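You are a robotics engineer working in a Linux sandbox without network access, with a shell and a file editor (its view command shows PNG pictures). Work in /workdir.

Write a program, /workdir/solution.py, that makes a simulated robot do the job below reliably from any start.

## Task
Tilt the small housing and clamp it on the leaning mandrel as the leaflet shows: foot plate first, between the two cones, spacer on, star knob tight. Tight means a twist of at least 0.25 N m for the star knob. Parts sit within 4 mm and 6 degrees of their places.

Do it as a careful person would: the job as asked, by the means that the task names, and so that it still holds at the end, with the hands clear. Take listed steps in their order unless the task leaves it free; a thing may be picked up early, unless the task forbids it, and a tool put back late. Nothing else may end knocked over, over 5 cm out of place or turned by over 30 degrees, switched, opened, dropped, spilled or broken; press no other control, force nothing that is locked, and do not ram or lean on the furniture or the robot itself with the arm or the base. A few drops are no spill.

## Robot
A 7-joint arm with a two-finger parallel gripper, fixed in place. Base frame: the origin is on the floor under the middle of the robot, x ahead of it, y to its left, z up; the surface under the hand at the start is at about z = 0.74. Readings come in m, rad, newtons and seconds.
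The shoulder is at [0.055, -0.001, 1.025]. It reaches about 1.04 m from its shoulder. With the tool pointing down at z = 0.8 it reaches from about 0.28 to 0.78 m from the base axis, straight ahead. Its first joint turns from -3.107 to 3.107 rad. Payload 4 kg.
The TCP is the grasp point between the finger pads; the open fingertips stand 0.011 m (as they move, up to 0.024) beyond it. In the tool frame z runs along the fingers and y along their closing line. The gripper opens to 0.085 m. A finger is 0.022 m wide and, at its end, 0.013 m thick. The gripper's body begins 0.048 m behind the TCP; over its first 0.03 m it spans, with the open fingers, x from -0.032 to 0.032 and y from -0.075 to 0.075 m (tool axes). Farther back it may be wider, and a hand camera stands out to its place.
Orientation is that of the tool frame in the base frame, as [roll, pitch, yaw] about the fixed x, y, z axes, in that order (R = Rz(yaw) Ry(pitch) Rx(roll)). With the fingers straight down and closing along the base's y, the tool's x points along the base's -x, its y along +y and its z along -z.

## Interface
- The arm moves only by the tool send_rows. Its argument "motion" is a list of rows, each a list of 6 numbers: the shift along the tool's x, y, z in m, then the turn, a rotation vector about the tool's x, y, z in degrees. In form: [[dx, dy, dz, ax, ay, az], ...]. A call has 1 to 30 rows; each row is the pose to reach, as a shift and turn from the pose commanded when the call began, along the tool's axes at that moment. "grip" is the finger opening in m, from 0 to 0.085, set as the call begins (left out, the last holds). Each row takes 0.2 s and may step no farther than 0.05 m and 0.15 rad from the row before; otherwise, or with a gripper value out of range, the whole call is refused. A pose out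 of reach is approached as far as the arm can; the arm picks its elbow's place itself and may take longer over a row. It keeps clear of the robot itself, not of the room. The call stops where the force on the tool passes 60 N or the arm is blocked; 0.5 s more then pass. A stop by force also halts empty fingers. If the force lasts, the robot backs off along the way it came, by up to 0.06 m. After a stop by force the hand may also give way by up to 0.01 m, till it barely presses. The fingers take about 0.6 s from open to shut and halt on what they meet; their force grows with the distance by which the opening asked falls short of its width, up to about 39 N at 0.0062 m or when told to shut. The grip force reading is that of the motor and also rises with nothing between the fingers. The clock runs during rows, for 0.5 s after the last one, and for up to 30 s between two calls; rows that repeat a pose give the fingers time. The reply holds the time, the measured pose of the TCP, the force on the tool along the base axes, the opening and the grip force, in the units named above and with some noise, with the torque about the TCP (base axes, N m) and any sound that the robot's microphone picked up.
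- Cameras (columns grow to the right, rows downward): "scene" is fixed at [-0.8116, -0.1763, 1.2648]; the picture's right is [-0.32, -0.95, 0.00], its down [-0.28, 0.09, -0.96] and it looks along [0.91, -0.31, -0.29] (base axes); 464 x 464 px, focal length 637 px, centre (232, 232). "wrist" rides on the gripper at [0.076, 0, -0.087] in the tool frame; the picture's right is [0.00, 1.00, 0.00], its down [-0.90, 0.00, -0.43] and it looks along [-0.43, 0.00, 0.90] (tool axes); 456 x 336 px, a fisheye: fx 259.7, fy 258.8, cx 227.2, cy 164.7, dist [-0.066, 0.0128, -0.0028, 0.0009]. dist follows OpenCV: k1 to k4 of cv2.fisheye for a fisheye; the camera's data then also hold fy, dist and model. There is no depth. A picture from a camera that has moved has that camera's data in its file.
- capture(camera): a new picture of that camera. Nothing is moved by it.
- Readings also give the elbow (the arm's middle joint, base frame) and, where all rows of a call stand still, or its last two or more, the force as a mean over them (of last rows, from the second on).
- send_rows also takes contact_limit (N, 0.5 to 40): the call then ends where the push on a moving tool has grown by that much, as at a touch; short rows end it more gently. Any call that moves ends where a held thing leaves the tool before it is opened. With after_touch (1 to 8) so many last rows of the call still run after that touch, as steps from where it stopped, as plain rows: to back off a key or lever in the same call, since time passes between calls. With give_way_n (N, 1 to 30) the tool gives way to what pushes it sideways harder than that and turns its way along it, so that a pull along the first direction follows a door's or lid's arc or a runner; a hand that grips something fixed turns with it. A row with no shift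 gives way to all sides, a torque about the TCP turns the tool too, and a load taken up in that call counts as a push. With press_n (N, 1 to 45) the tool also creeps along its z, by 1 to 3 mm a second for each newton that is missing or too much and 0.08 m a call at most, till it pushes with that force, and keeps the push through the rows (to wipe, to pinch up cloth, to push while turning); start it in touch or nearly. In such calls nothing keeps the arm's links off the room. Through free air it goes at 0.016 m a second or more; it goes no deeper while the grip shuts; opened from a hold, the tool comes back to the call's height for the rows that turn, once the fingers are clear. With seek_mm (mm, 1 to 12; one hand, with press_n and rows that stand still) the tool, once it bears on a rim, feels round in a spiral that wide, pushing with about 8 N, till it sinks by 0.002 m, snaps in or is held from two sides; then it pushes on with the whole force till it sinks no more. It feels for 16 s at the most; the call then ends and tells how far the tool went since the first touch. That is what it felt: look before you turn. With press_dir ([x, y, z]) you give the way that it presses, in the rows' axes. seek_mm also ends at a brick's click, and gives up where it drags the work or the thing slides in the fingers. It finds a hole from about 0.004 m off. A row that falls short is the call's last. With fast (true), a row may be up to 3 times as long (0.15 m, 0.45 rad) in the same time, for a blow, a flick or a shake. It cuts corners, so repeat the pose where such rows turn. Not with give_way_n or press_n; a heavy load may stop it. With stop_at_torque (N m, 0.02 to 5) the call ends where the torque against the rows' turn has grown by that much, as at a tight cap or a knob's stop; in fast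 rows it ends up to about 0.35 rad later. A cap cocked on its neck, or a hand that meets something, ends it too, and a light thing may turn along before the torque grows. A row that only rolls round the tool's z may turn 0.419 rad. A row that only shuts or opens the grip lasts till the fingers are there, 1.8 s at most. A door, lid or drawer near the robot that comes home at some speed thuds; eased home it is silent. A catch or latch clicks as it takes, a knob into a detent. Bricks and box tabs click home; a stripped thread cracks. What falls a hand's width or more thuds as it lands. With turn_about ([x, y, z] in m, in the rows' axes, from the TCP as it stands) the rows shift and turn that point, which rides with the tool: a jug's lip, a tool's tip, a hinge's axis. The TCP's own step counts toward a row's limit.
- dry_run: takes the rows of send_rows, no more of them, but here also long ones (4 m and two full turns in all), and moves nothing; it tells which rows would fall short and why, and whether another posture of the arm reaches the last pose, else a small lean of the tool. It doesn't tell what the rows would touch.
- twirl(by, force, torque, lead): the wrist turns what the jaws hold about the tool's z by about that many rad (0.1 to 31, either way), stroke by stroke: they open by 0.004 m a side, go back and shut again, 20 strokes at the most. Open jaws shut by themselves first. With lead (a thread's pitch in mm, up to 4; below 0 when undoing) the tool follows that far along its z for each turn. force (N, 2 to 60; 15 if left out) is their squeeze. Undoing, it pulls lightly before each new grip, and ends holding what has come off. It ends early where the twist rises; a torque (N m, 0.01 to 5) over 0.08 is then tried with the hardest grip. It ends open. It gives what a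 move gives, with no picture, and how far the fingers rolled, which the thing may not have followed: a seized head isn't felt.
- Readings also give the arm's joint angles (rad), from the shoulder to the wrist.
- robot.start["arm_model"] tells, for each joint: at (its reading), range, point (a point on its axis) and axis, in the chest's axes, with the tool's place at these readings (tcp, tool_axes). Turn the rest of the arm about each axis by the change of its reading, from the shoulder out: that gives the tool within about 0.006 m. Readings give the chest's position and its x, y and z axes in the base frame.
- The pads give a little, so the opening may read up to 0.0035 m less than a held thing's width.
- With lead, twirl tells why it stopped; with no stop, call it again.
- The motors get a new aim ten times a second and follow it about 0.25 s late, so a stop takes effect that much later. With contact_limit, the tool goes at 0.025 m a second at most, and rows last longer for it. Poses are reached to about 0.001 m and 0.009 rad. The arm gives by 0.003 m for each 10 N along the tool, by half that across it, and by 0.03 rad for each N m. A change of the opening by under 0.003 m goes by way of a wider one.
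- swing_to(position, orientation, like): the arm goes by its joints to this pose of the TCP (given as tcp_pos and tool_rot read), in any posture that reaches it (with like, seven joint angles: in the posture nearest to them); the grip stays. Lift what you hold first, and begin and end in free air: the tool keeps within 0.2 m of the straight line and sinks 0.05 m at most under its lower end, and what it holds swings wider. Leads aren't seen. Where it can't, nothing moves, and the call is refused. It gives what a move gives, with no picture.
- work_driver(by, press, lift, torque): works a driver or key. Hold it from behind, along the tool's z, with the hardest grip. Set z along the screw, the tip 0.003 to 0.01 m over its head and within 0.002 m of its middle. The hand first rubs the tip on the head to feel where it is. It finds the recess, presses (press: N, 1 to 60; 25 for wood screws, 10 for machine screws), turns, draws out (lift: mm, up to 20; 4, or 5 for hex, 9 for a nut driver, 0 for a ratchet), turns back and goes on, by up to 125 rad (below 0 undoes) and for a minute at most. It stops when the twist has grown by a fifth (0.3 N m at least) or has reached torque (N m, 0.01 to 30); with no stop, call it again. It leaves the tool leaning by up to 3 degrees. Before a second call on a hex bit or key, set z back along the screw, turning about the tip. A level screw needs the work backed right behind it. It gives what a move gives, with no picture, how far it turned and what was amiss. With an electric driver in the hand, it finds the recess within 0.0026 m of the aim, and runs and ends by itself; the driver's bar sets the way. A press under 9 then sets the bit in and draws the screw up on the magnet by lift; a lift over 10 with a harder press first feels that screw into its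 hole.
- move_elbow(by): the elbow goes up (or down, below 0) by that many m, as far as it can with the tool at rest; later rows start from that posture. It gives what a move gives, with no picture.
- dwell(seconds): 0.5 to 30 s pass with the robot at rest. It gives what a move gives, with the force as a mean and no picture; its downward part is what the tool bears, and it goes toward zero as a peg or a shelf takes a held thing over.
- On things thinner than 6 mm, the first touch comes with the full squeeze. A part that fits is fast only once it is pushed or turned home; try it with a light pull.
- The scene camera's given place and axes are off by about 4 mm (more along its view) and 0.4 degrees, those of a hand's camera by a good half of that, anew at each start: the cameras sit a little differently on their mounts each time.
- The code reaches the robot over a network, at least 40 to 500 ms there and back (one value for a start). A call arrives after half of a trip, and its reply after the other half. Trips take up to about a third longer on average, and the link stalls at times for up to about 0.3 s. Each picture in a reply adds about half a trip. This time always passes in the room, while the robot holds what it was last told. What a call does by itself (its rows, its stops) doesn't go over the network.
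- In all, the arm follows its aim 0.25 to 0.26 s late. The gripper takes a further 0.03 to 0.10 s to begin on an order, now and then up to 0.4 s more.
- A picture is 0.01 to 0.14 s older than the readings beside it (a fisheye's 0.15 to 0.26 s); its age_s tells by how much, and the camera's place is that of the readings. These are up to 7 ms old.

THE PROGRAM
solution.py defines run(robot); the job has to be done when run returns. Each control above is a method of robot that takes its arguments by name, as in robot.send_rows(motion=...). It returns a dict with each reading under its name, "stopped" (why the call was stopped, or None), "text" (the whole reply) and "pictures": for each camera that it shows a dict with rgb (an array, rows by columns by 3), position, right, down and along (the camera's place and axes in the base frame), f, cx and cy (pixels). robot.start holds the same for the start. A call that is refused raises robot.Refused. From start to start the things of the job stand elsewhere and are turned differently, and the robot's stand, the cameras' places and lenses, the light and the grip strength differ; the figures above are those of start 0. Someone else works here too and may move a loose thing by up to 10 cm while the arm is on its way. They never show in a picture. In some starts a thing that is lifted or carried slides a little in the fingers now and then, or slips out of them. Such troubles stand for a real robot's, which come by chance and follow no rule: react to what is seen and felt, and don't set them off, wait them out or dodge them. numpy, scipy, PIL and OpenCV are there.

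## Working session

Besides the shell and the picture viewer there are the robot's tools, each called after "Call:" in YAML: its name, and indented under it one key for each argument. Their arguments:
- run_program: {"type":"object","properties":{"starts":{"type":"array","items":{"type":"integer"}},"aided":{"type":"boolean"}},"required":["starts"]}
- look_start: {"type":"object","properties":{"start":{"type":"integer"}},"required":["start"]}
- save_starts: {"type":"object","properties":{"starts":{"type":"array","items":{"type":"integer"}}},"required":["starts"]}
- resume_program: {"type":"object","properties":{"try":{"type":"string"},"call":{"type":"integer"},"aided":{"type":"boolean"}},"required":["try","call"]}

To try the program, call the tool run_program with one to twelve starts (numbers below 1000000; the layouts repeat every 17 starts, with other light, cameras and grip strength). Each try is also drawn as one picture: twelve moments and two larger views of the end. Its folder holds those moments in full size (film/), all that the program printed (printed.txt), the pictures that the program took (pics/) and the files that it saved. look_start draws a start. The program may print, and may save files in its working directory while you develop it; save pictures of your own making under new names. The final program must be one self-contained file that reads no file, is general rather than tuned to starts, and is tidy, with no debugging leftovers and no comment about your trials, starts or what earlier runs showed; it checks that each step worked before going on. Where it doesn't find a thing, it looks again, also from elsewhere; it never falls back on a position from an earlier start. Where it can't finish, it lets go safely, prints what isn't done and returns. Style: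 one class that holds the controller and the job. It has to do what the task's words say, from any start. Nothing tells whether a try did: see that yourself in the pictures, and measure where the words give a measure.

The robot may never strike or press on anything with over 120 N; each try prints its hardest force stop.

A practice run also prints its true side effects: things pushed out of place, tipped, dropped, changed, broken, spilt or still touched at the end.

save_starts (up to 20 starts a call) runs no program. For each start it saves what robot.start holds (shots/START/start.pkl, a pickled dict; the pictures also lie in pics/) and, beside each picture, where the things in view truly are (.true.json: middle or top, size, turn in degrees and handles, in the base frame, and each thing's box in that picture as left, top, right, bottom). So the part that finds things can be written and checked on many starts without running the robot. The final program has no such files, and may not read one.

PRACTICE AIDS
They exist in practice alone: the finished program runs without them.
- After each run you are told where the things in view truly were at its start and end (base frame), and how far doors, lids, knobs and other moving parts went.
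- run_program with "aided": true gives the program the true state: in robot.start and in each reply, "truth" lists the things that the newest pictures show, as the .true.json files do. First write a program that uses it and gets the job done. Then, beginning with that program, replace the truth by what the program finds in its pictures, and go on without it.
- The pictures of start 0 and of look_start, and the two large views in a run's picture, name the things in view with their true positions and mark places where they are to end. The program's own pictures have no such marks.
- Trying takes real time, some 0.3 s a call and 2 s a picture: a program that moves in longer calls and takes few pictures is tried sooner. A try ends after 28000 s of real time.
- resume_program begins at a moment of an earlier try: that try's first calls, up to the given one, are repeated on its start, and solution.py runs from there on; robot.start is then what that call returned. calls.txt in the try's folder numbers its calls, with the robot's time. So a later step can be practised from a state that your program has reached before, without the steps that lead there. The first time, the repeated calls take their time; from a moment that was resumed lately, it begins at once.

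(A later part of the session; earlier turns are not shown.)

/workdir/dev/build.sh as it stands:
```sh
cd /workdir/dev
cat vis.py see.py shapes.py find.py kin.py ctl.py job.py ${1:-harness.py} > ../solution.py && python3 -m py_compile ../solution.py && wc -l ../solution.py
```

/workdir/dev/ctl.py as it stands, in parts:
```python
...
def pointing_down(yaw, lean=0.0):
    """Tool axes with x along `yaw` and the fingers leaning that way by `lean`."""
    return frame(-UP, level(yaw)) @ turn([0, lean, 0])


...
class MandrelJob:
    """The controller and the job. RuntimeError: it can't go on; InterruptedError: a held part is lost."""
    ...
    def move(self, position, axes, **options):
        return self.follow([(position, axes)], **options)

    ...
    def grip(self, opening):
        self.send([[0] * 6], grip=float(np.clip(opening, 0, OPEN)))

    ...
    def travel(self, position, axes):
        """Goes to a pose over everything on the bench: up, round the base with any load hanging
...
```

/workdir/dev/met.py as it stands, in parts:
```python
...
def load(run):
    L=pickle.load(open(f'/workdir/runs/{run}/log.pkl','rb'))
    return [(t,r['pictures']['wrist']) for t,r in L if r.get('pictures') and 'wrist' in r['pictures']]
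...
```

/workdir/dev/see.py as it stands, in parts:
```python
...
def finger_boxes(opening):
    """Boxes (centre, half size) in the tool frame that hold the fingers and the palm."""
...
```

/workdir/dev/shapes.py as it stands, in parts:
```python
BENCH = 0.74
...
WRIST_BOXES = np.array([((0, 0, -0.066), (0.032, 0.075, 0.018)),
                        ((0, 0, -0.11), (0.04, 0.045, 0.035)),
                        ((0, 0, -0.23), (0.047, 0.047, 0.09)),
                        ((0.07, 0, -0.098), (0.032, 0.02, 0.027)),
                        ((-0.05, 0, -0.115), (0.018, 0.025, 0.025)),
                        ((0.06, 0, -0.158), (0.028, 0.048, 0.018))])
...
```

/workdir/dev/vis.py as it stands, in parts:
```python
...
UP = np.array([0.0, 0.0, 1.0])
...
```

```bash
cd /workdir/dev; cat job.py harness.py dv.py calls.py
```

```text
    # ------------------------------------------------------------------ finding things

    def on_shaft(self, depth):
        """Pose of a part whose lower face is this far from the mandrel's disc."""
        return self.root + self.shaft[:, 2] * depth, self.shaft

    def facing(self, roll=0.0):
        """Tool axes that point down the mandrel; without roll the camera is on top."""
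        return frame(-self.shaft[:, 2], UP) @ turn(UP * roll)

    def fixture(self):
        return mandrel_bodies(self.mandrel) + [(part.shape, *self.on_shaft(part.seat)) for part in self.mounted]

    def bodies(self, but):
        """Everything known to be on the bench but one part."""
        return self.fixture() + [(part.shape, *self.loose[part.name]) for part in PARTS
                                 if part is not but and part.name in self.loose]

    def accept_mandrel(self, result):
        self.mandrel, self.mount = result.x, result.x[8:]
        _, self.root, self.shaft = mandrel_bodies(result.x)[0]

    def find_mandrel(self):
        """Finds the mandrel from afar, then measures it and the wrist camera's mounting close up."""
        picture = self.robot.start["pictures"]["scene"]
        score, rough = spot_mandrel(make_view(picture, picture_pose(picture)))
        first = bearing(rough if score > 0.45 else self.position)
        for offset in (0.0, -0.6, 0.6, -1.2, 1.2, -1.8, 1.8):
            wide = [self.look_around(np.clip(first + offset, -2.6, 2.6))]
            score, rough = spot_mandrel(wide[0])
            if score < 0.3:
                continue
            wide.append(self.look_around(bearing(rough[:3] + 0.3 * level(rough[3]))))
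            result = place_mandrel(wide, rough)
            if result.support < 0.42:
                continue
            self.accept_mandrel(result)
            views = list(wide)
            for depth, roll in ((0.27, np.pi / 2), (0.21, np.pi / 2), (0.21, 0.0)):
                (self.travel if depth > 0.25 else self.move)(self.on_shaft(depth)[0], self.facing(roll))
                views.append(self.look())
                self.accept_mandrel(result := fit_mandrel(views, self.mandrel, (7, 5, 3, 2, 2, 1.5, 1.5)))
                if result.support < 0.42:
                    break
            else:
                for view in wide:
                    self.take_stock(view)
                return
        raise RuntimeError("the mandrel was not found")

    def sight(self, view, part, centre, half):
        """Looks for a loose part in a view and notes where it is; True if it was seen."""
        others = self.bodies(part)
        for match in spot_part(view, part, centre, half, self.mount, others):
            taken = [(origin, shape.radii.max()) for shape, origin, _ in others if origin[2] < BENCH + 0.03]
            taken += [(origin, 0.02) for name, origin in self.misread if name == part.name]
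            if match.merit > 0.55 and all(np.linalg.norm((match.origin - o)[:2]) > r for o, r in taken):
                self.loose[part.name] = match.origin, match.axes
                return True
        return False

    def take_stock(self, view):
        """Notes the leaflet and all loose parts that a wide view shows."""
        self.clutter = np.vstack([self.clutter, spot_leaflet(view, self.mount)])
        for part in (ORANGE, WHITE, SPACER, KNOB, HOUSING):
            if part not in self.mounted and part.name not in self.loose:
                self.sight(view, part, np.zeros(3), 0.95)

    def search(self, part):
        """Looks over the bench from more and more places until the part is seen."""
        middle = bearing(self.root + 0.15 * self.shaft[:, 2])
        for radius in (0.56, 0.44):
            for offset in (-0.35, 0.35, -0.8, 0.8, 0.0):
                if part.name in self.loose:
                    return
                self.take_stock(self.look_around(middle + offset, radius))
        if part.name not in self.loose:
            raise RuntimeError(f"the {part.name} was not found")

    # ------------------------------------------------------------------ picking up

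    def plan_grasp(self, part, obstacles):
        """The grasp that best keeps hand and load clear of everything, with its hovering point."""
        origin, axes = self.loose[part.name]
        spot = origin + axes[:, 2] * part.grip
        points = np.vstack([obstacles, *(surface(*body) for body in self.bodies(part))])
        points, clutter = (p[np.linalg.norm((p - spot)[:, :2], axis=1) < 0.25] for p in (points, self.clutter))
        hand = np.vstack([finger_boxes(min(OPEN, part.width + 0.016)), WRIST_BOXES])
        load = np.array([(UP * part.height / 2, (part.radius, part.radius, part.height / 2))])
        options = []
        for yaw in bearing(axes[:, 0]) + np.arange(0, 2 * np.pi, np.pi / (5 if part is KNOB else 12)):
            for lean in np.linspace(-part.lean, part.lean, 7):
                cost = 1.5 * abs(lean) + 0.1 * wrap(yaw - bearing(spot)) ** 2
                if part is HOUSING:
                    cost += abs(wrap(yaw - bearing(axes[:, 0]), np.pi / 2))
                if np.linalg.norm(rotvec(pointing_down(yaw, lean) @ self.axes.T)) < 0.14:
                    cost -= 0.15
                options.append((cost, yaw, lean))
        best = Record(cost=np.inf)
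        for cost, yaw, lean in sorted(options):
            if cost >= best.cost:
                break
            tool = pointing_down(yaw, lean)
            bite = min(part.bite, part.grip - 0.003 - 0.011 * abs(np.sin(lean)))
            position = spot - tool[:, 2] * (fingertip(part.width) - bite)
            hover = position - tool[:, 2] * max(0.07, HOVER - position[2]) / np.cos(lean)
            path = np.array([position, hover, self.gate(hover, tool, part.grip + 0.02)])
            room = min(clearance(points, hand, path, tool), clearance(points, load, path[1:] + origin - position, axes))
            cost += 2 * ramp(room, 0.02, 0.004) ** 2
            if room > 0.004 and cost < best.cost:
                cost += ramp(clearance(clutter, hand, path, tool), 0.03, 0.0)
                if cost < best.cost and all(self.posture(p, tool) is not None for p in path[:2]):
                    best = Record(cost=cost, position=position, axes=tool, hover=hover, origin=origin, room=room, lean=lean)
        if best.cost == np.inf:
            raise RuntimeError(f"the {part.name} is out of the hand's reach")
        return best

    def fetch(self, part):
        """Finds a loose part, checks on it from close above, takes it and lifts it clear."""
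        obstacles = np.zeros((0, 3))
        for _ in range(10):
            self.search(part)
            grasp = self.plan_grasp(part, obstacles)
            self.travel(grasp.hover, grasp.axes)
            self.grip(part.width + 0.016)
            view = self.look()
            if not self.sight(view, part, grasp.origin, 0.15):
                self.misread.append((part.name, self.loose.pop(part.name)[0]))
                continue
            for other in PARTS:
                if other is not part and other.name in self.loose:
                    self.sight(view, other, self.loose[other.name][0], 0.12)
            origin, axes = self.loose[part.name]
            if part is SPACER:
                score, shift = best_shift(view, [(PEG, origin, axes)], self.mount, 0.045, gap=0.02)
                if score > 0.5:
                    obstacles = np.vstack([obstacles, surface(PEG, origin + shift, axes)])
            grasp = self.plan_grasp(part, obstacles)
            if np.linalg.norm(grasp.hover - self.position) > 0.015 or np.linalg.norm(rotvec(grasp.axes @ self.axes.T)) > 0.15:
                continue
            self.follow([(grasp.hover, grasp.axes), (grasp.position - 0.045 * grasp.axes[:, 2], grasp.axes)], step=0.02)
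            if not self.move(grasp.position, grasp.axes, step=0.005, contact_limit=5):
                tips = [(0, side * (self.state["opening"] / 2 + 0.006), 0.022) for side in (-1, 1)]
                obstacles = np.vstack([obstacles, self.position + tips @ self.axes.T])
            elif self.take(part, grasp):
                return
            self.move(grasp.hover, grasp.axes, step=0.02)
        raise RuntimeError(f"the {part.name} could not be picked up")

    def take(self, part, grasp):
        """Centres the open fingers on the part, shuts them and lifts; False if it isn't in them."""
        seen = refine(self.look(), part, *self.loose[part.name], self.mount, [0.003, 0.003, 0.0005, 0, 0, 0.05],
                      others=self.bodies(part), reaches=(8, 5, 3, 2, 1.5))
        shift = (seen.origin - grasp.origin) * [1, 1, 0]
        if seen.support < 0.35 or np.linalg.norm(shift) > 0.006:
            return False
        self.settle(grasp.position + shift, grasp.axes)
        self.grip(0)
        if abs(self.state["opening"] - part.width) > 0.005:
            self.grip(part.width + 0.016)
            return False
        self.held = part
        self.hold = (seen.origin - self.position) @ self.axes, self.axes.T @ seen.axes
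        del self.loose[part.name]
        rise = UP * (0.03 if part.floor == BOARD else 0.005)
        self.follow([(self.position + rise, self.axes)], step=0.008)
        self.move(grasp.hover + shift, grasp.axes, step=0.015)
        return True

    # ------------------------------------------------------------------ at the mandrel

    def held_pose(self):
        return self.position + self.axes @ self.hold[0], self.axes @ self.hold[1]

    def depth(self):
        """How far the held part's lower face is from the mandrel's disc."""
        return (self.held_pose()[0] - self.root) @ self.shaft[:, 2]

    def carrying(self, depth, axes=None):
        """The tool's pose that has the held part on the mandrel's axis. The housing would droop
        between level jaws, so for it they stand one over the other."""
        if axes is None:
            axes = self.facing(np.pi / 2 if self.held is HOUSING else 0.0) @ turn(swivel(self.hold[1][:, 2], -UP))
        return self.on_shaft(depth)[0] - axes @ self.hold[0], axes

    def measure_hold(self):
        """Sees how the part now sits in the fingers."""
        view, part = self.look(), self.held
        origin, axes = self.held_pose()
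        pivot = origin + axes[:, 2] * part.grip
        starts = []
        for tilt in np.arange(-0.5, 0.51, 0.1):
            turned = turn(self.axes[:, 1] * tilt)
            pose = pivot + turned @ (origin - pivot), turned @ axes
            score, shift = best_shift(view, [(part.shape, *pose)], self.mount, 0.012, self.axes.T[::2])
            starts.append((score, pose[0] + shift, pose[1]))
        starts = [(0.0, origin, axes), *sorted(starts, key=lambda start: -start[0])[:3]]
        matches = [refine(view, part, o, a, self.mount, [0.003, 0.001, 0.003, 0.01, 0.05, 0.03], self.axes,
                          reaches=(5, 3, 2, 1.5, 1.5)) for _, o, a in starts]
        matches[0].support += 0.03
        best = max(matches, key=lambda match: match.support)
        if best.support > 0.3:
            self.hold = (best.origin - self.position) @ self.axes, self.axes.T @ best.axes

    def push(self, depth, axes=None, limit=10, step=0.005):
        """Slides the held part along the mandrel, easing side loads where it binds; True once it is there."""
        aside = np.zeros(3)
        for _ in range(3):
            position, axes = self.carrying(depth, axes)
            self.move(position + aside, axes, step=step, contact_limit=limit)
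            if self.depth() < depth + 0.004:
                return True
            if self.depth() > TIP - 0.004:
                break
            position = self.carrying(self.depth() + 0.004, axes)[0]
            aside = self.position - position + 0.15 * MM * self.force
            aside -= self.shaft[:, 2] * (aside @ self.shaft[:, 2])
            self.move(position + aside, axes, step=step)
        return False

    def line_up(self):
        """Brings the held part to just before the mandrel's tip."""
        self.measure_hold()
        self.move(*self.carrying(TIP + 0.006), step=0.008)
        self.settle(*self.carrying(TIP + 0.006), within=0.5 * MM)

    def seek(self):
        self.send([[0] * 6] * 3, press_n=8, seek_mm=4, press_dir=(-self.hold[1][:, 2]).tolist())

    def slide_on(self, part):
        """Puts the held part over the tip, takes it down to its seat and lets go."""
        self.travel(*self.carrying(TIP + 0.035))
        for attempt in range(4):
            self.line_up()
            entered = self.push(TIP - 0.025 if part is not SPACER else TIP - 0.02, limit=6, step=0.003)
            if not entered and attempt and self.depth() > TIP - 0.004:
                self.seek()
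                self.hold = (self.on_shaft(self.depth())[0] - self.position) @ self.axes, self.hold[1]
                entered = self.depth() < TIP - 0.002
            if entered or self.depth() < TIP - 0.008:
                break
            self.move(*self.carrying(TIP + 0.02), step=0.008)
        else:
            raise RuntimeError(f"the {part.name} does not go over the mandrel's tip")
        if part is ORANGE:
            self.push(0.092)
            self.swivel_up()
        self.push(part.seat - 0.001, self.axes)
        if part is HOUSING:
            skew = wrap(bearing(self.shaft.T @ self.held_pose()[1][:, 0]), np.pi / 2)
            self.orbit(self.root, -skew * self.shaft[:, 2])
        self.let_go()

    def orbit(self, pivot, twist, **options):
        """Turns the hand about a point."""
        turns = turn(np.outer(np.linspace(0, 1, 2 + int(np.linalg.norm(twist) / 0.1))[1:], twist))
        return self.follow([(pivot + t @ (self.position - pivot), t @ self.axes) for t in turns], **options)

    def swivel_up(self):
        """Lets the part on the shaft turn between the pads until the hand is upright, so that the
        palm passes over the shaft's tip."""
        origin, axes = self.held_pose()
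        self.orbit(origin + axes[:, 2] * (self.held.grip - 0.001), swivel(self.axes[:, 2], -UP))
        self.hold = (origin - self.position) @ self.axes, self.axes.T @ axes

    def inspect(self, part):
        """Backs off and sees how far from the disc the part sits; None if it isn't on the mandrel."""
        if part is ORANGE:
            self.travel(self.root + 0.1 * self.shaft[:, 2] + 0.09 * UP, frame(-UP, -self.shaft[:, 2]))
        else:
            self.move(self.position + self.shaft[:, 2] * (0.235 - (self.position - self.root) @ self.shaft[:, 2]), self.axes, step=0.015)
        view, matches = self.look(), []
        for depth in np.arange(part.seat, TIP, 0.008):
            for roll in np.arange(4 if part is KNOB else 1) * np.pi / 10:
                origin, axes = self.on_shaft(depth)
                matches.append(refine(view, part, origin, axes @ turn(UP * roll), self.mount,
                                      [0.001, 0.001, 0.005] + [0.03 if part is HOUSING else 0.003] * 2 + [0.1],
                                      self.shaft, self.fixture()))
        best = max(matches, key=lambda match: match.support)
        return (best.origin - self.root) @ self.shaft[:, 2] if best.support > 0.4 else None

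    def put_on(self, part):
        """Fetches a part and mounts it, until it is seen to sit in its place."""
        for _ in range(4):
            try:
                self.fetch(part)
                if part is KNOB:
                    self.start_thread()
                    self.tighten()
                else:
                    self.slide_on(part)
                break
            except InterruptedError as trouble:
                print(trouble)
                self.grip(OPEN)
        depth = self.inspect(part)
        if depth is None or abs(depth - part.seat) > 0.005:
            raise RuntimeError(f"the {part.name} does not sit in its place")
        self.mounted.append(part)

    def start_thread(self):
        """Sets the held knob on the thread and turns it on until a light pull shows that it holds."""
        axis = self.shaft[:, 2]
        self.travel(*self.carrying(TIP + 0.035))
        for attempt in range(4):
            self.line_up()
            self.move(*self.carrying(TIP - 0.008), step=0.002, contact_limit=3)
            if attempt or self.depth() > TIP - 0.0015:
                self.seek()
            angle = min(4.0, self.state["joints allow a turn about the tool's z of"][0] - 0.5)
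            rows = [[0, 0, 0, *np.degrees(-self.hold[1][:, 2] * a)] for a in np.linspace(0, angle, 31)[1:]]
            self.send(rows, turn_about=self.hold[0].tolist(), press_n=5, press_dir=(-self.hold[1][:, 2]).tolist(),
                      stop_at_torque=0.3)
            pressed = self.position, self.axes
            for _ in range(8):
                self.send([[*(0.001 * axis) @ self.axes, 0, 0, 0]] * 3)
                if self.force @ axis < -2.5:
                    self.let_go()
                    return
            self.move(pressed[0] + 0.03 * axis, pressed[1], step=0.008)
            self.orbit(self.root, angle * axis)
        raise RuntimeError("the star knob does not take the thread")

    def tighten(self):
        """Runs the knob down the thread until the twist has risen to TWIST."""
        axis = self.shaft[:, 2]
        reach = KNOB.grip + fingertip(KNOB.width) - KNOB.bite
        depth = TIP - 0.004
        for _ in range(6):
            pose = self.on_shaft(depth + reach)[0], turn(swivel(self.axes[:, 2], -axis)) @ self.axes
            self.move(*pose, step=0.004)
            self.settle(*pose)
            self.read(self.robot.twirl(by=15, force=20, torque=TWIST, lead=1.75))
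            if "torque asked" in (self.state["stopped"] or ""):
                return
            depth = max(KNOB.seat, depth - self.state["fingers rolled"] * 1.75 * MM / (2 * np.pi))
        raise RuntimeError("the star knob does not get tight")

    def run(self):
        try:
            self.find_mandrel()
            for part in PARTS:
                self.put_on(part)
            self.move(self.gate(self.position, self.axes, 0.06), self.axes)
            print("Done: the housing is clamped on the mandrel and the star knob is tight.")
        except (RuntimeError, InterruptedError) as trouble:
            print(f"Stopped: {trouble}. Not done:", ", ".join(p.name for p in PARTS if p not in self.mounted))


import pickle as _pickle, time as _time, inspect as _inspect, traceback as _tb
_NAMES={'orange cone':'orange cone','housing':'small housing','white cone':'white cone','spacer':'brass spacer','star knob':'star knob'}
class Logger:
    """Development only: records pictures, truth and replies."""
    def __init__(s, robot):
        s._r=robot; s.start=robot.start; s.Refused=robot.Refused; s.last=robot.start; s.log=[('start',robot.start)]; s.n=0; s.truth={}; s.calls=[]; s.job=None
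    def __getattr__(s,name):
        f=getattr(s._r,name)
        def call(**kw):
            r=f(**kw); s.n+=1
            who='/'.join(x.function for x in _inspect.stack(0)[1:7] if x.function not in ('call','wrapped','send','follow','move','look','run','<module>'))[:50]
            if name=='capture':
                q=dict(r); q.update({k:v for k,v in s.last.items() if k not in r and k!='pictures'})
                j=s.job; q['job']=dict(mandrel=j.mandrel,hold=j.hold,held=j.held and j.held.name,loose=dict(j.loose),mounted=[p.name for p in j.mounted],n=s.n) if j else None
                s.log.append((who,q)); s.truth={t['name']:t for t in r.get('truth',[])}
            elif name!='dry_run':
                s.last=r; s.calls.append((s.n,who,name,{k:v for k,v in kw.items() if k!='motion'},{k:v for k,v in r.items() if k not in('pictures','text','truth')}))
                extra=[k for k in r if k not in ('stopped','text','time','tcp_pos','tool_rot','contact_force','mean force','torque','opening','grip_force','joint angles','elbow','chest position','chest axes','truth','pictures',"joints allow a turn about the tool's z of",'strokes')]
                if r['stopped'] or extra: print('    #',s.n,r['time'],who[:24],str(r['stopped'])[11:50],'F%.0f'%np.linalg.norm(r['contact_force']),{k[:20]:r[k] for k in extra if not k.startswith('stopped in')})
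            return r
        return call
    def save(s): _pickle.dump(s.log,open('log.pkl','wb')); _pickle.dump(s.calls,open('calls.pkl','wb'))

def _watch(j,log):
    def hook(name,after):
        f=getattr(j,name)
        def wrapped(*a,**k):
            before=dict(hold=j.hold); r=f(*a,**k); after(r,before,*a); return r
        setattr(j,name,wrapped)
    mm=lambda v:(np.asarray(v)*1e3).round(1)
    def true_err(part,origin,axes,F):
        t=log.truth.get(_NAMES[part.name])
        return '' if t is None else 'err %s'%mm((origin+axes[:,2]*part.height/2-t['centre'])@F)
    tag=lambda:'%d t%.0f'%(log.n,log.last['time'])
    hook('find_mandrel',lambda r,b:print(tag(),'mandrel',mm(j.root),np.degrees(j.mandrel[3:5]).round(2),'mount',mm(j.mount),list(j.loose)))
    hook('plan_grasp',lambda r,b,p,*a:print(tag(),' plan',p.name,mm(r.origin),'room %.0f lean %.0f cost %.2f'%(r.room*1e3,np.degrees(r.lean),r.cost)))
    hook('take',lambda r,b,p,g:print(tag(),' take',r,log.last['opening'],log.last['grip_force'],mm(j.hold[0]) if r else ''))
    hook('measure_hold',lambda r,b:print(tag(),' hold',mm(j.hold[0]),'moved',mm(j.hold[0]+j.hold[1][:,2]*j.held.grip-b['hold'][0]-b['hold'][1][:,2]*j.held.grip),np.degrees(rotvec(j.hold[1]@b['hold'][1].T)).round(1),true_err(j.held,*j.held_pose(),j.axes)))
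    hook('push',lambda r,b,d,*a:print(tag(),' push',mm(d),r,mm(j.depth()),'F',(j.force@j.shaft).round(1),'q',j.joints.round(1)[[2,4,6]]))
    hook('seek',lambda r,b:print(tag(),' seek',mm(j.depth())))
    def insp(r,b,p):
        t=log.truth.get(_NAMES[p.name]); print(tag(),'SEAT',p.name,None if r is None else mm(r),t and 'true %s tilt %s'%(mm((t['centre']-j.root)@j.shaft-UP*p.height/2),t['tilt']))
    hook('inspect',insp)

class _Tee:
    def __init__(s): s.f=open('full.txt','w')
    def __call__(s,*a):
        t=' '.join(map(str,a)); s.f.write(t+'\n'); s.f.flush()
        if any(w in t for w in ('Done','Stopped','slipped','left the','cpu')): _print(t[:200])
_print=print
def run(robot):
    global print
    print=_Tee()
    np.set_printoptions(suppress=True,linewidth=200,precision=3)
    log=Logger(robot); j=MandrelJob(log); log.job=j; _watch(j,log); t0=_time.process_time()
    try: j.run()
    finally: log.save(); print('cpu %.0f'%(_time.process_time()-t0))
import pickle,json,os
for f in ('vis','see','shapes','find'): exec(open(f'/workdir/dev/{f}.py').read())
from met import tile
import met2; draw=met2.draw; ringfit=met2.ringfit
np.set_printoptions(suppress=True,linewidth=170,precision=3)
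def hand(d): return np.array(d['tcp_pos']),Rotation.from_euler('xyz',d['tool_rot']).as_matrix(),d['opening']
def hand_of_pic(p,opening=0.085):
    C=np.column_stack([p[k] for k in ('right','down','along')]); M=np.array([[0,1,0],[-0.9027,0,-0.4302],[-0.4302,0,0.9027]]).T
    R=C@M.T; return np.array(p['position'])-R@[0.076,0,-0.087],R,opening
exec(open('/workdir/dev/kin.py').read())
def logviews(run,only=None):
    L=pickle.load(open(f'/workdir/runs/{run}/log.pkl','rb')); ch=arm_chain(L[0][1]); out=[]
    p,R=forward(ch,np.array(L[0][1]['joint angles']))[:2]; c,C=picture_pose(L[0][1]['pictures']['wrist']); cam=(c-p)@R,R.T@C
    for k,(t,r) in enumerate(L):
        if r.get('pictures') and 'wrist' in r['pictures']:
            p,R=forward(ch,np.array(r['joint angles']))[:2]
            out.append((t,make_view(r['pictures']['wrist'],(p+R@cam[0],R@cam[1]),(p,R,r['opening'])) if only is None or k in only else None,r))
    return out
def starts(ids):
    for i in ids:
        d=pickle.load(open(f'/workdir/shots/{i}/start.pkl','rb')); T={}
        for c in ('scene','wrist'):
            for t in json.load(open(f'/workdir/shots/{i}/pics/000_{c}.true.json'))['things']: T[t['name']]=t
        yield i,d,T
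def scatter(sets,title='',W=300):
    im=np.full((W,W,3),255,np.uint8)
    for k in range(11): cv2.line(im,(k*W//10,0),(k*W//10,W),(225,)*3); cv2.line(im,(0,k*W//10),(W,k*W//10),(225,)*3)
    for xy,c in sets:
        for x,y in xy: cv2.circle(im,(int(x*(W-1)),int((1-y)*(W-1))),2,c,-1)
    cv2.putText(im,title,(3,12),0,0.45,(0,0,0),1); cv2.rectangle(im,(0,0),(W-1,W-1),(0,0,0)); return im
import pickle,sys,numpy as np
np.set_printoptions(suppress=True,linewidth=200,precision=3)
C=pickle.load(open(f'/workdir/runs/{sys.argv[1]}/calls.pkl','rb')); a,b=int(sys.argv[2]),int(sys.argv[3])
for n,who,name,kw,r in C:
    if a<=n<=b: print(n,r['time'],who[:22],name[:5],{k:(round(v,3) if isinstance(v,float) else v) for k,v in kw.items() if not isinstance(v,list)},r['tcp_pos'],np.array(r['tool_rot']).round(2),r.get('mean force',r['contact_force']),r['torque'],r['opening'],r['grip_force'],(r['stopped'] or '')[:40],r.get('heard',''))
```

```bash
cd /workdir/runs; for s in 0 1 8; do echo == $s; cat 014_start$s/full.txt | cut -c1-220; done
```

```text
== 0
15 t27 mandrel [ 402.8 -621.   843.5] [150.1  40. ] mount [ 0.7  3.1  1.4 -3.4 -1.6 -0.6] ['orange cone', 'star knob', 'white cone', 'spacer', 'housing']
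15 t27  plan orange cone [ 170.6 -472.   748.9] room 25 lean -0 cost 0.02
21 t38  plan orange cone [ 169.7 -470.5  748.8] room 24 lean -0 cost -0.13
28 t50  take True 0.0428 38.7 [ 0.4  0.9 39.8]
31 t55  hold [-0.2 -0.2 43.8] moved [-1.  -1.1  4. ] [ 0.1  0.9 -0. ] err [-0.3 -1.7  2.6]
35 t62  push 137.0 True 137.1 F [-1.5  1.  -0.5] q [-0.6 -0.9  1.8]
36 t65  push 92.0 True 92.5 F [-5.8  2.2  1.2] q [-0.6 -1.   1.8]
    # 38 72.0 push/slide_on row 19: the force on the tool changed b F4 {}
    # 41 75.5 push/slide_on row 2: the force on the tool changed by F1 {}
    # 44 79.1 push/slide_on row 2: the force on the tool changed by F1 {}
46 t81  push -1.0 False 6.9 F [-0.3 -0.7 -0.5] q [ 0.2 -0.2  0.6]
50 t88 SEAT orange cone 4.5 true [-1.3  0.1  3.3] tilt 50
50 t88  plan housing [ 298.5 -504.2  739.8] room 22 lean 25 cost 1.21
Stopped: the housing is out of the hand's reach. Not done: housing, white cone, spacer, star knob
cpu 11
== 1
17 t34 mandrel [368.3 582.6 843.8] [285.13  40.  ] mount [ 1.9 -0.1 -3.9  1.4 -0.7 -2.1] ['orange cone', 'white cone', 'spacer', 'star knob', 'housing']
17 t34  plan orange cone [521.9 295.  749. ] room 27 lean -0 cost 0.06
21 t43  plan orange cone [519.8 294.  748.6] room 27 lean -0 cost -0.09
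32 t60  take True 0.0425 39.1 [-0.3  0.9 39. ]
35 t67  hold [-0.5  0.6 40.1] moved [-0.4 -0.3  1. ] [ 0.1  0.5 -0. ] err [0.2 1.5 0.4]
41 t77  push 137.0 True 136.5 F [-1.7 -1.1  0.1] q [-0.5 -0.9  1.9]
42 t80  push 92.0 True 92.0 F [-0.7 -0.2 -1. ] q [-0.5 -0.9  1.9]
44 t87  push -1.0 True 0.9 F [4.1 5.4 7.4] q [ 0.1 -0.1  0.8]
48 t93 SEAT orange cone 3.1 true [-0.9  1.4  2.4] tilt 50
48 t93  plan housing [333.  384.2 740.2] room 18 lean -0 cost 0.19
52 t99  plan housing [336.9 383.5 739.6] room 15 lean -0 cost 0.19
59 t111  take True 0.0501 39.9 [  0.    0.  110.8]
63 t121  hold [ -0.8   0.6 110.5] moved [-0.4  0.5 -0.3] [-0.1 -0.2 -0.2] err [ 0.7 -0.7 -0.3]
69 t132  push 137.0 True 135.8 F [-2.   0.5 -1.7] q [ 0.3 -1.1  0.5]
70 t138  push 9.0 True 12.6 F [-1.2  0.7  4. ] q [ 0.2 -1.3  0.6]
75 t144 SEAT housing 15.5 true [-1.9  1.2 12.8] tilt 50
Stopped: the housing does not sit in its place. Not done: housing, white cone, spacer, star knob
cpu 5
== 8
29 t57 mandrel [368.4 510.6 843.6] [285.15  40.01] mount [ 2.5 -0.2 -3.2  0.2 -1.  -0.6] ['orange cone', 'white cone', 'spacer', 'star knob', 'housing']
29 t57  plan orange cone [440.7 298.7 749. ] room 21 lean -0 cost 0.07
34 t71  plan orange cone [437.9 298.5 748.6] room 22 lean -0 cost -0.08
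43 t87  take True 0.043 36.1 [ 0.   0.2 40. ]
47 t97  hold [-0.1  1.4 40.1] moved [-0.4  1.3  0.1] [ 0.1  0.8 -0. ] err [-1.   2.6  1.3]
53 t108  push 137.0 True 137.1 F [-1.4 -2.4 -2.1] q [-0.3 -0.9  2.1]
54 t111  push 92.0 True 92.7 F [-3.5 -2.7 -0.4] q [-0.4 -1.   2.1]
56 t118  push -1.0 True 1.3 F [ 4.  -1.2  5.8] q [ 0.1 -0.1  0.9]
60 t125 SEAT orange cone 4.6 true [-0.1  1.2  1.7] tilt 50
60 t125  plan housing [167.  680.8 740.1] room 100 lean -0 cost -0.12
64 t133  plan housing [171.6 674.3 739.5] room 100 lean -0 cost -0.12
73 t148  take True 0.0501 36.5 [ -0.9   0.  109.8]
77 t160  hold [  0.3   1.7 109.8] moved [1.6 1.1 0. ] [-0.3 -0.2 -0.8] err [-0.7 -0.4  0.6]
81 t168  push 137.0 True 136.1 F [-1.5 -0.1 -0.8] q [ 0.4 -1.1  0.7]
82 t174  push 9.0 True 10.6 F [-0.8  0.6  2.7] q [ 0.3 -1.3  0.8]
87 t181 SEAT housing 14.8 true [-1.   1.1 12.2] tilt 50
87 t181  plan white cone [479.3 228.  748.7] room 21 lean 0 cost 0.02
91 t189  plan white cone [479.4 226.9 748.8] room 21 lean 0 cost -0.13
98 t202  take True 0.0558 36.8 [-0.8  1.  38.6]
102 t212  hold [-1.4  1.5 38.9] moved [-0.2  0.4  0.3] [-0.1 -0.9 -0. ] err [-0.1  1.4  1.5]
108 t223  push 137.0 True 137.3 F [-2.5 -0.3 -0.6] q [-0.  -1.1  2.3]
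109 t225  push 97.0 True 98.9 F [-3.  -3.2  3.2] q [-0.  -1.2  2.3]
113 t231 SEAT white cone 99.6 true [ -0.4   1.1 100.7] tilt 50
113 t231  plan spacer [525.9 178.7 748.8] room 100 lean 0 cost 0.00
117 t241  plan spacer [526.4 177.8 748.7] room 21 lean 0 cost 0.16
117 t241  plan spacer [526.4 177.8 748.7] room 21 lean 0 cost 0.16
121 t250  plan spacer [527.3 177.7 748.9] room 20 lean 0 cost 0.01
132 t268  take True 0.0292 37.0 [ 0.3  1.6 26. ]
135 t275  hold [-1.   1.5 28.8] moved [-0.7 -0.2  2.9] [ 0.  -3.4 -0. ] err [-1.2  1.7  3.2]
141 t285  push 142.0 True 141.6 F [-0.8 -0.5 -0.9] q [-0.1 -1.1  2.3]
142 t286  push 131.0 True 131.9 F [-3.8 -1.7  0.4] q [-0.1 -1.1  2.3]
146 t291 SEAT spacer 132.7 true [  0.    2.  134.1] tilt 50
146 t291  plan star knob [688.7 314.6 739.9] room 100 lean 7 cost 0.18
150 t302  plan star knob [687.9 315.4 740. ] room 100 lean 7 cost 0.03
157 t315  take True 0.048 36.3 [-2.2 -0.2 29.7]
160 t323  hold [-2.   1.2 30. ] moved [-0.6  1.3  0.2] [-0.1  2.2 -0.1] err [-0.1  1.   1.6]
    # 162 327.6 start_thread/put_on row 7: the force on the tool changed by F1 {}
    # 173 407.9 tighten/put_on/_run_code  F1 {'fingers rolled': 13.614}
    # 175 468.9 tighten/put_on/_run_code  F1 {'fingers rolled': 12.392}
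    # 179 525.5 tighten/put_on/_run_code t the wrist rose to the torque asked fo F1 {'fingers rolled': 7.854}
182 t529 SEAT star knob 154.9 true [ -0.    1.3 150. ] tilt 50
Stopped: the star knob does not sit in its place. Not done: star knob
cpu 8
```

```bash
cd /workdir/runs; for s in 4 6 7 12; do echo == $s; cat 014_start$s/full.txt | cut -c1-220; done; ls 014_start6 014_start6/film
```

```text
== 4
15 t26 mandrel [332.2 476.1 843.9] [285.14  40.02] mount [ 2.6  1.4 -2.1 -1.8 -1.2 -0.4] ['star knob', 'housing', 'orange cone', 'white cone', 'spacer']
15 t26  plan orange cone [409.5 201.9 749. ] room 26 lean -0 cost 0.05
20 t37  plan orange cone [409.8 202.2 749.1] room 27 lean -0 cost -0.10
30 t50  take True 0.0424 27.5 [ 0.5  0.3 39.2]
34 t59  hold [ 0.7 -0.  41.3] moved [-0.2 -0.3  2. ] [ 0.1  0.9 -0. ] err [0.1 1.1 1.2]
40 t67  push 137.0 True 137.5 F [ 0.6 -1.1  0.7] q [ 0.3 -1.2  2.4]
41 t70  push 92.0 True 92.1 F [-2.7 -2.6  1.1] q [ 0.2 -1.3  2.4]
43 t76  push -1.0 True 1.0 F [ 0.7 -1.2  7.8] q [ 0.5 -0.4  1.1]
47 t81 SEAT orange cone 4.4 true [-0.6  1.2  1.9] tilt 50
47 t81  plan housing [135.1 533.8 740. ] room 100 lean -0 cost 0.00
51 t87  plan housing [134.1 531.8 740.7] room 100 lean -0 cost -0.15
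58 t96  take True 0.05 27.6 [ -0.2   0.8 111. ]
62 t106  hold [  1.   -0.  110.8] moved [ 0.6  0.  -0.2] [ 0.5  0.4 -0.6] err [ 1.2 -0.7 -0.8]
67 t114  push 137.0 True 137.8 F [-1.1 -0.2 -1.7] q [ 0.8 -1.1  0.8]
    # 68 119.7 push/slide_on row 26: the force on the tool changed b F1 {}
73 t124  push 9.0 True 12.8 F [2.4 2.2 5.3] q [ 0.7 -1.4  0.9]
78 t130 SEAT housing 14.1 true [-1.6  1.  12.4] tilt 50
78 t130  plan white cone [459.7 136.7 749.5] room 34 lean 0 cost 0.00
84 t138  plan white cone [458.  135.5 749.1] room 35 lean 0 cost -0.15
    # 90 147.3 take/fetch/put_on row 4: the held thing left the tool; th F1 {}
the white cone slipped out of the fingers
94 t154  plan white cone [458.3 135.9 749.1] room 34 lean 0 cost 0.00
98 t159  plan white cone [457.3 136.1 749.1] room 35 lean 0 cost -0.15
109 t173  take True 0.0551 27.8 [-1.1  0.7 38.2]
113 t181  hold [-2.5  0.1 38.7] moved [-0.5 -0.6  0.5] [ 0.1 -1.9  0.1] err [-0.2  1.7 -0.2]
119 t189  push 137.0 True 137.1 F [-2.1 -1.4  0.5] q [-0.6 -0.9  2.2]
120 t192  push 97.0 True 99.5 F [-2.8 -0.7  4.5] q [-0.6 -1.   2.2]
124 t196 SEAT white cone 100.7 true [ -1.    1.  100.9] tilt 50
124 t196  plan spacer [528.9  79.9 748.7] room 100 lean 0 cost 0.00
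128 t205  plan spacer [530.6  80.2 748.8] room 17 lean 0 cost 0.10
128 t205  plan spacer [530.6  80.2 748.8] room 17 lean 0 cost 0.10
132 t211  plan spacer [529.1  78.8 749.1] room 16 lean 0 cost 0.00
    # 141 222.6 take/fetch/put_on row 4: the held thing left the tool; th F1 {}
the spacer slipped out of the fingers
145 t229  plan spacer [529.9  81.  749. ] room 100 lean 0 cost 0.00
149 t235  plan spacer [530.6  79.8 748.8] room 16 lean 0 cost 0.16
149 t235  plan spacer [530.6  79.8 748.8] room 16 lean 0 cost 0.16
153 t241  plan spacer [530.6  80.3 748.9] room 15 lean 0 cost 0.03
160 t251  take True 0.0294 27.5 [-0.5 -0.5 27.5]
163 t258  hold [-2.7 -0.2 29. ] moved [-1.6  0.3  1.5] [ 0.  -3.6  0. ] err [-1.3  1.3  1.1]
168 t265  push 142.0 True 142.7 F [-1.6 -0.4  1.6] q [-0.7 -0.9  2.2]
169 t266  push 131.0 True 132.4 F [-2.6  0.8  5.8] q [-0.7 -0.9  2.2]
173 t270 SEAT spacer 134.2 true [ -0.7   0.9 134.5] tilt 50
173 t270  plan star knob [579.6 328.8 739.8] room 100 lean 0 cost 0.00
177 t279  plan star knob [578.8 329.6 740.2] room 100 lean 0 cost -0.15
181 t284  take False 0.0646 0.1 
182 t286  plan star knob [578.8 329.6 740.2] room 100 lean 0 cost -0.15
186 t291  plan star knob [518.2 345.1 740. ] room 100 lean 0 cost -0.15
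186 t291  plan star knob [518.2 345.1 740. ] room 100 lean 0 cost -0.15
190 t296  plan star knob [517.9 345.3 740.3] room 100 lean 0 cost -0.15
199 t308  take True 0.048 28.1 [ 0.7 -0.8 31.4]
202 t315  hold [ 1.1 -0.1 30.6] moved [ 0.4  0.6 -0.8] [-0.1  0.2  1.4] err [ 1.   0.2 -0.8]
    # 208 322.1 start_thread/put_on row 5: the force on the tool changed by F1 {}
    # 210 340.4 seek/start_thread/put_on  F18 {'the tool went since ': [-0.0001, 0.0012, -0.0007]}
210 t340  seek 159.7
    # 220 416.3 tighten/put_on/_run_code  F0 {'fingers rolled': 13.614}
    # 222 476.6 tighten/put_on/_run_code  F0 {'fingers rolled': 12.566}
    # 226 532.3 tighten/put_on/_run_code t the wrist rose to the torque asked fo F2 {'fingers rolled': 8.186}
229 t535 SEAT star knob 150.9 true [ -0.6   1.2 150.2] tilt 50
Done: the housing is clamped on the mandrel and the star knob is tight.
cpu 9
== 6
15 t29 mandrel [402.  546.4 843.1] [285.04  39.99] mount [ 2.8  0.7 -1.7 -1.3  3.6  1.9] ['orange cone', 'white cone', 'spacer', 'star knob', 'housing']
15 t29  plan orange cone [403.6 298.6 749. ] room 21 lean -0 cost 0.01
19 t40  plan orange cone [403.8 297.9 748.1] room 21 lean -0 cost -0.14
30 t56  take True 0.0429 43.1 [ 0.4 -0.3 41.2]
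    # 31 59.3 travel/slide_on/put_on row 11: the held thing left the tool; t F1 {'heard': 'thud'}
the orange cone slipped out of the fingers
61 t130  plan orange cone [407.7 311.2 748.9] room 20 lean -0 cost 0.02
Stopped: the orange cone was not found. Not done: orange cone, housing, white cone, spacer, star knob
cpu 5
== 7
17 t36 mandrel [295.9 582.  844.1] [285.12  40.  ] mount [ 2.4 -1.6 -0.6  0.7  2.4  0.7] ['orange cone', 'star knob', 'housing', 'white cone', 'spacer']
17 t36  plan orange cone [326.8 324.6 749. ] room 25 lean -0 cost 0.06
21 t46  plan orange cone [326.5 323.7 748.6] room 25 lean -0 cost -0.09
32 t64  take True 0.0427 26.4 [ 0.5 -0.7 39. ]
35 t70  hold [ 0.1 -0.  40.1] moved [-0.8  0.6  1.1] [0.  0.9 0. ] err [0.2 0.3 1.5]
41 t80  push 137.0 True 137.4 F [-3.9  0.5  0.1] q [-0.3 -1.1  2.1]
42 t83  push 92.0 True 92.8 F [-5.5  0.9  0.8] q [-0.3 -1.2  2.2]
44 t91  push -1.0 True 0.9 F [-0.6 -3.   6.1] q [ 0.3 -0.3  0.8]
48 t97 SEAT orange cone 2.6 true [-0.9 -0.1  2. ] tilt 50
48 t97  plan housing [141.1 618.8 739.9] room 50 lean -0 cost 0.00
52 t104  plan housing [141.6 619.7 739.8] room 50 lean -0 cost -0.15
    # 63 122.1 take/fetch row 5: the held thing left the tool; th F0 {}
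the housing slipped out of the fingers
67 t130  plan housing [146.7 619.  739.7] room 45 lean -0 cost 0.01
71 t139  plan housing [141.7 623.2 740.2] room 50 lean -0 cost 0.00
71 t139  plan housing [141.7 623.2 740.2] room 50 lean -0 cost 0.00
75 t146  plan housing [143.  622.4 739.6] room 49 lean -0 cost -0.15
85 t162  take True 0.0499 26.6 [ -0.5  -0.1 109.5]
    # 86 165.1 travel/slide_on/put_on row 12: the held thing left the tool; t F0 {'heard': 'thud'}
the housing slipped out of the fingers
90 t173  plan housing [133.3 587.1 740.1] room 61 lean -0 cost 0.00
94 t182  plan housing [137.5 586.8 739.4] room 58 lean -0 cost -0.15
101 t194  take True 0.0502 26.7 [ -0.3  -0.  110.4]
105 t205  hold [ -0.4  -0.  109.7] moved [ 0.6  0.3 -0.8] [ 0.2 -0.4 -0.3] err [-0.5 -0.   0.9]
111 t215  push 137.0 True 136.6 F [-2.1  0.1 -1.5] q [ 0.6 -1.2  0.6]
112 t222  push 9.0 True 11.2 F [0.  0.9 4.3] q [ 0.5 -1.5  0.8]
117 t229 SEAT housing 12.3 true [-1.9 -0.3 12.5] tilt 50
117 t229  plan white cone [378.5 260.7 748.9] room 24 lean 0 cost 0.00
121 t238  plan white cone [379.1 260.4 748.8] room 23 lean 0 cost -0.15
128 t251  take True 0.0552 26.6 [-0.3  0.7 38. ]
    # 129 256.5 travel/slide_on/put_on row 25: the held thing left the tool; t F2 {'heard': 'thud'}
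the white cone slipped out of the fingers
133 t265  plan white cone [520.7 416.7 749. ] room 69 lean 0 cost 0.00
143 t286  plan white cone [499.6 429.5 748.9] room 70 lean 0 cost 0.00
Stopped: the white cone was not found. Not done: white cone, spacer, star knob
cpu 11
== 12
15 t26 mandrel [297.4 510.7 843.2] [284.87  40.  ] mount [ 2.3  0.6  0.8 -3.1  4.6 -0.5] ['orange cone', 'spacer', 'star knob', 'housing', 'white cone']
15 t26  plan orange cone [371.2 331.6 748.9] room 21 lean -8 cost 0.32
20 t38  plan orange cone [371.9 329.7 749.1] room 23 lean -8 cost 0.17
    # 27 49.5 take/fetch row 5: the held thing left the tool; th F1 {}
the orange cone slipped out of the fingers
37 t70  plan orange cone [392.6 316.6 749.1] room 19 lean -0 cost 0.22
Stopped: the orange cone was not found. Not done: orange cone, housing, white cone, spacer, star knob
cpu 5
014_start6:
calls.pkl
calls.txt
film
film.png
full.txt
log.pkl
pics
printed.txt
solution.py

014_start6/film:
00_0s.png
01_12s.png
02_37s.png
03_50s.png
04_64s.png
05_90s.png
06_102s.png
07_121s.png
08_137s.png
09_158s.png
10_188s.png
11_212s.png
```

View /workdir/runs/014_start6/film.png

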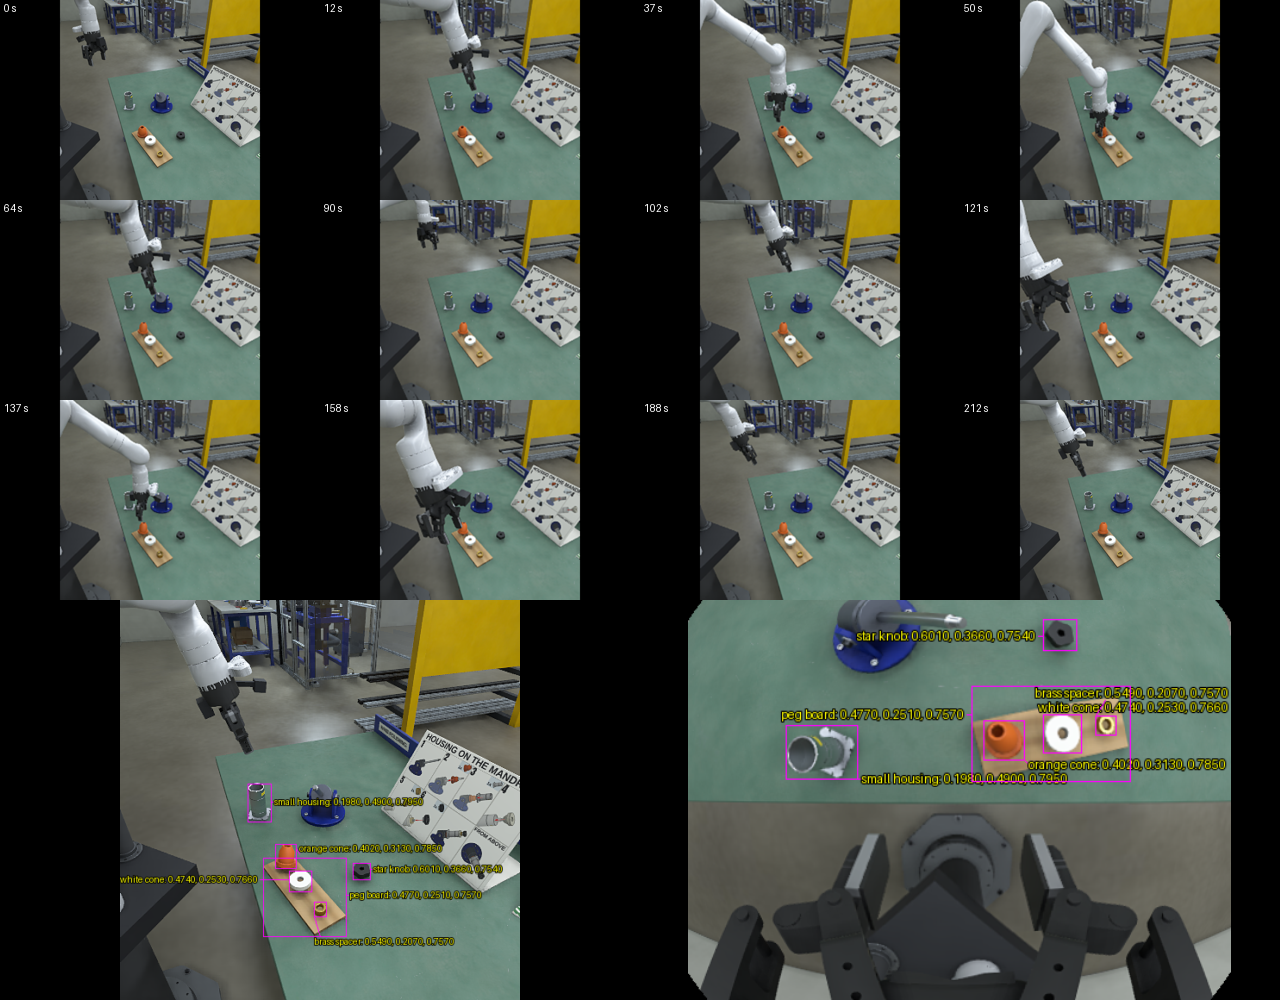

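View /workdir/runs/014_start0/film.png

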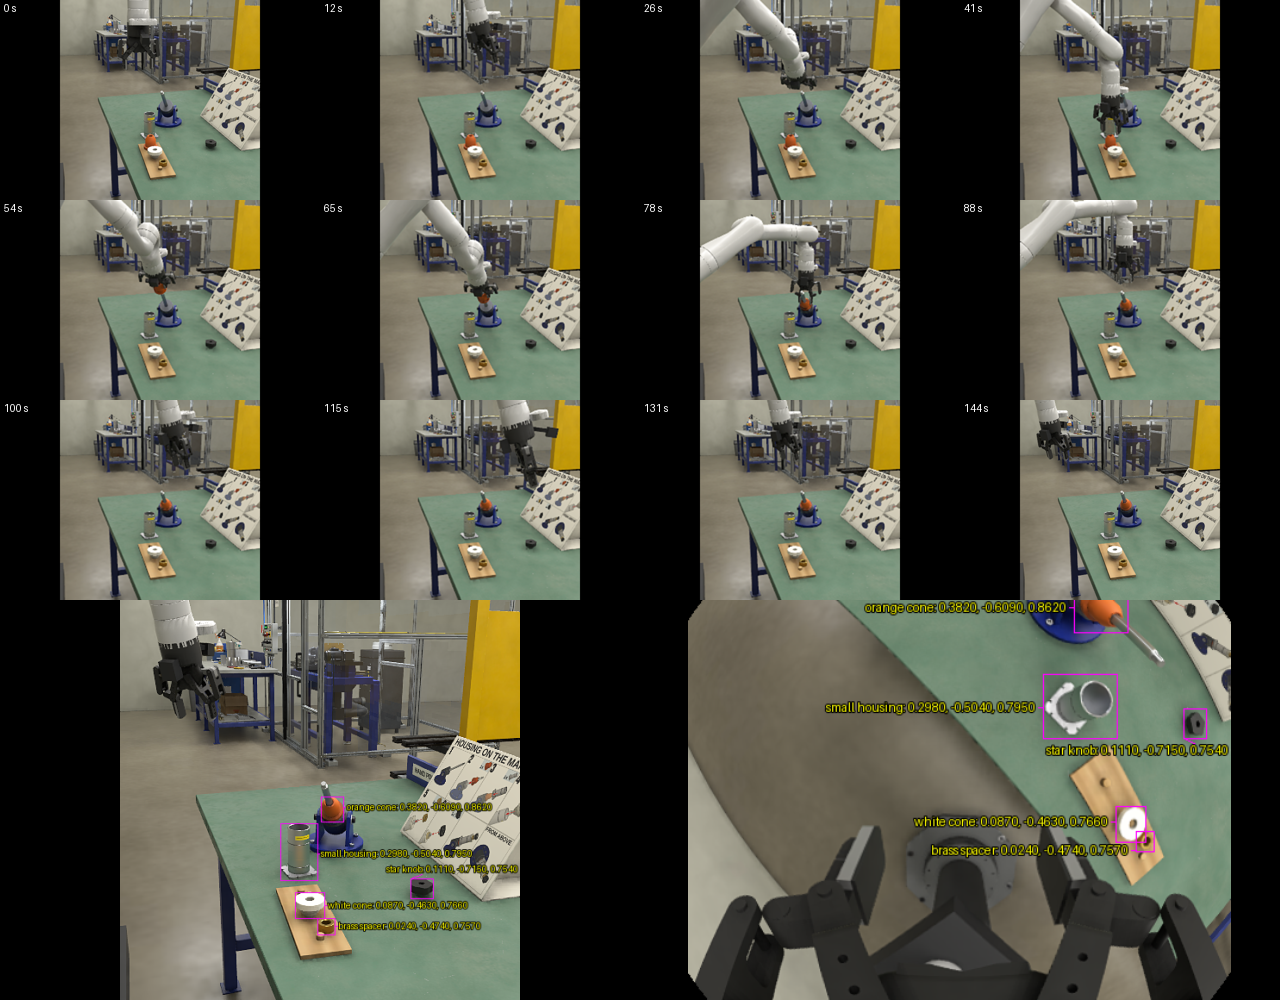

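```bash
cd /workdir/dev; cat > x1_tail.py <<'EOF'

def run(robot):
    np.set_printoptions(suppress=True,precision=3,linewidth=200)
    j=MandrelJob(robot); print(j.chain.range.round(2).tolist())
    spot=np.array([0.66,0.03,0])
    j.grip(0.056)
    boxes=np.vstack([finger_boxes(0.056),WRIST_BOXES])
    for lean,yaw in [(0,0.6),(50,0.6),(60,0.6),(70,0.6),(80,0.6),(-30,0.6-np.pi),(-40,0.6-np.pi),(-50,0.6-np.pi),(-60,0.6-np.pi)]:
        A=pointing_down(yaw,np.radians(lean))
        low=-((boxes[:,0]@A[2])-boxes[:,1]@np.abs(A[2]))
        z=BENCH+low.max()
        try:
            j.travel(spot+UP*(z+0.03),A)
        except RuntimeError as e:
            print(lean,e); continue
        j.move(spot+UP*(z-0.03),A,step=0.002,contact_limit=3)
        print(lean,'model %.1f box %d'%(low.max()*1e3,low.argmax()),'touch %.1f'%((j.position[2]-BENCH)*1e3),j.force,j.state['torque'],j.joints.round(1),j.state['stopped'])
        robot.capture(camera='scene')
        j.move(spot+UP*(z+0.05),A)
EOF
sh build.sh x1_tail.py; python3 - <<'EOF'
import json
T=json.load(open('/workdir/shots/6/pics/000_scene.true.json'))
for t in T['things']: print(t)
EOF
```

```text
1067 ../solution.py
{'name': 'orange cone', 'centre': [0.405, 0.296, 0.776], 'size': [0.056, 0.056, 0.054], 'yaw': -32.0, 'tilt': 0, 'foot_top_z': [0.749, 0.803], 'box': [179, 291, 203, 321]}
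{'name': 'small housing', 'centre': [0.198, 0.49, 0.795], 'size': [0.068, 0.068, 0.11], 'yaw': 110.0, 'tilt': 0, 'foot_top_z': [0.74, 0.85], 'box': [148, 213, 175, 257]}
{'name': 'white cone', 'centre': [0.474, 0.253, 0.766], 'size': [0.056, 0.056, 0.034], 'yaw': -32.0, 'tilt': 0, 'foot_top_z': [0.749, 0.783], 'box': [196, 314, 222, 338]}
{'name': 'brass spacer', 'centre': [0.549, 0.207, 0.757], 'size': [0.03, 0.03, 0.016], 'yaw': -32.0, 'tilt': 0, 'foot_top_z': [0.749, 0.765], 'box': [225, 350, 239, 367]}
{'name': 'star knob', 'centre': [0.601, 0.366, 0.754], 'size': [0.048, 0.046, 0.028], 'yaw': 12.0, 'tilt': 0, 'foot_top_z': [0.74, 0.768], 'box': [270, 305, 290, 324]}
```

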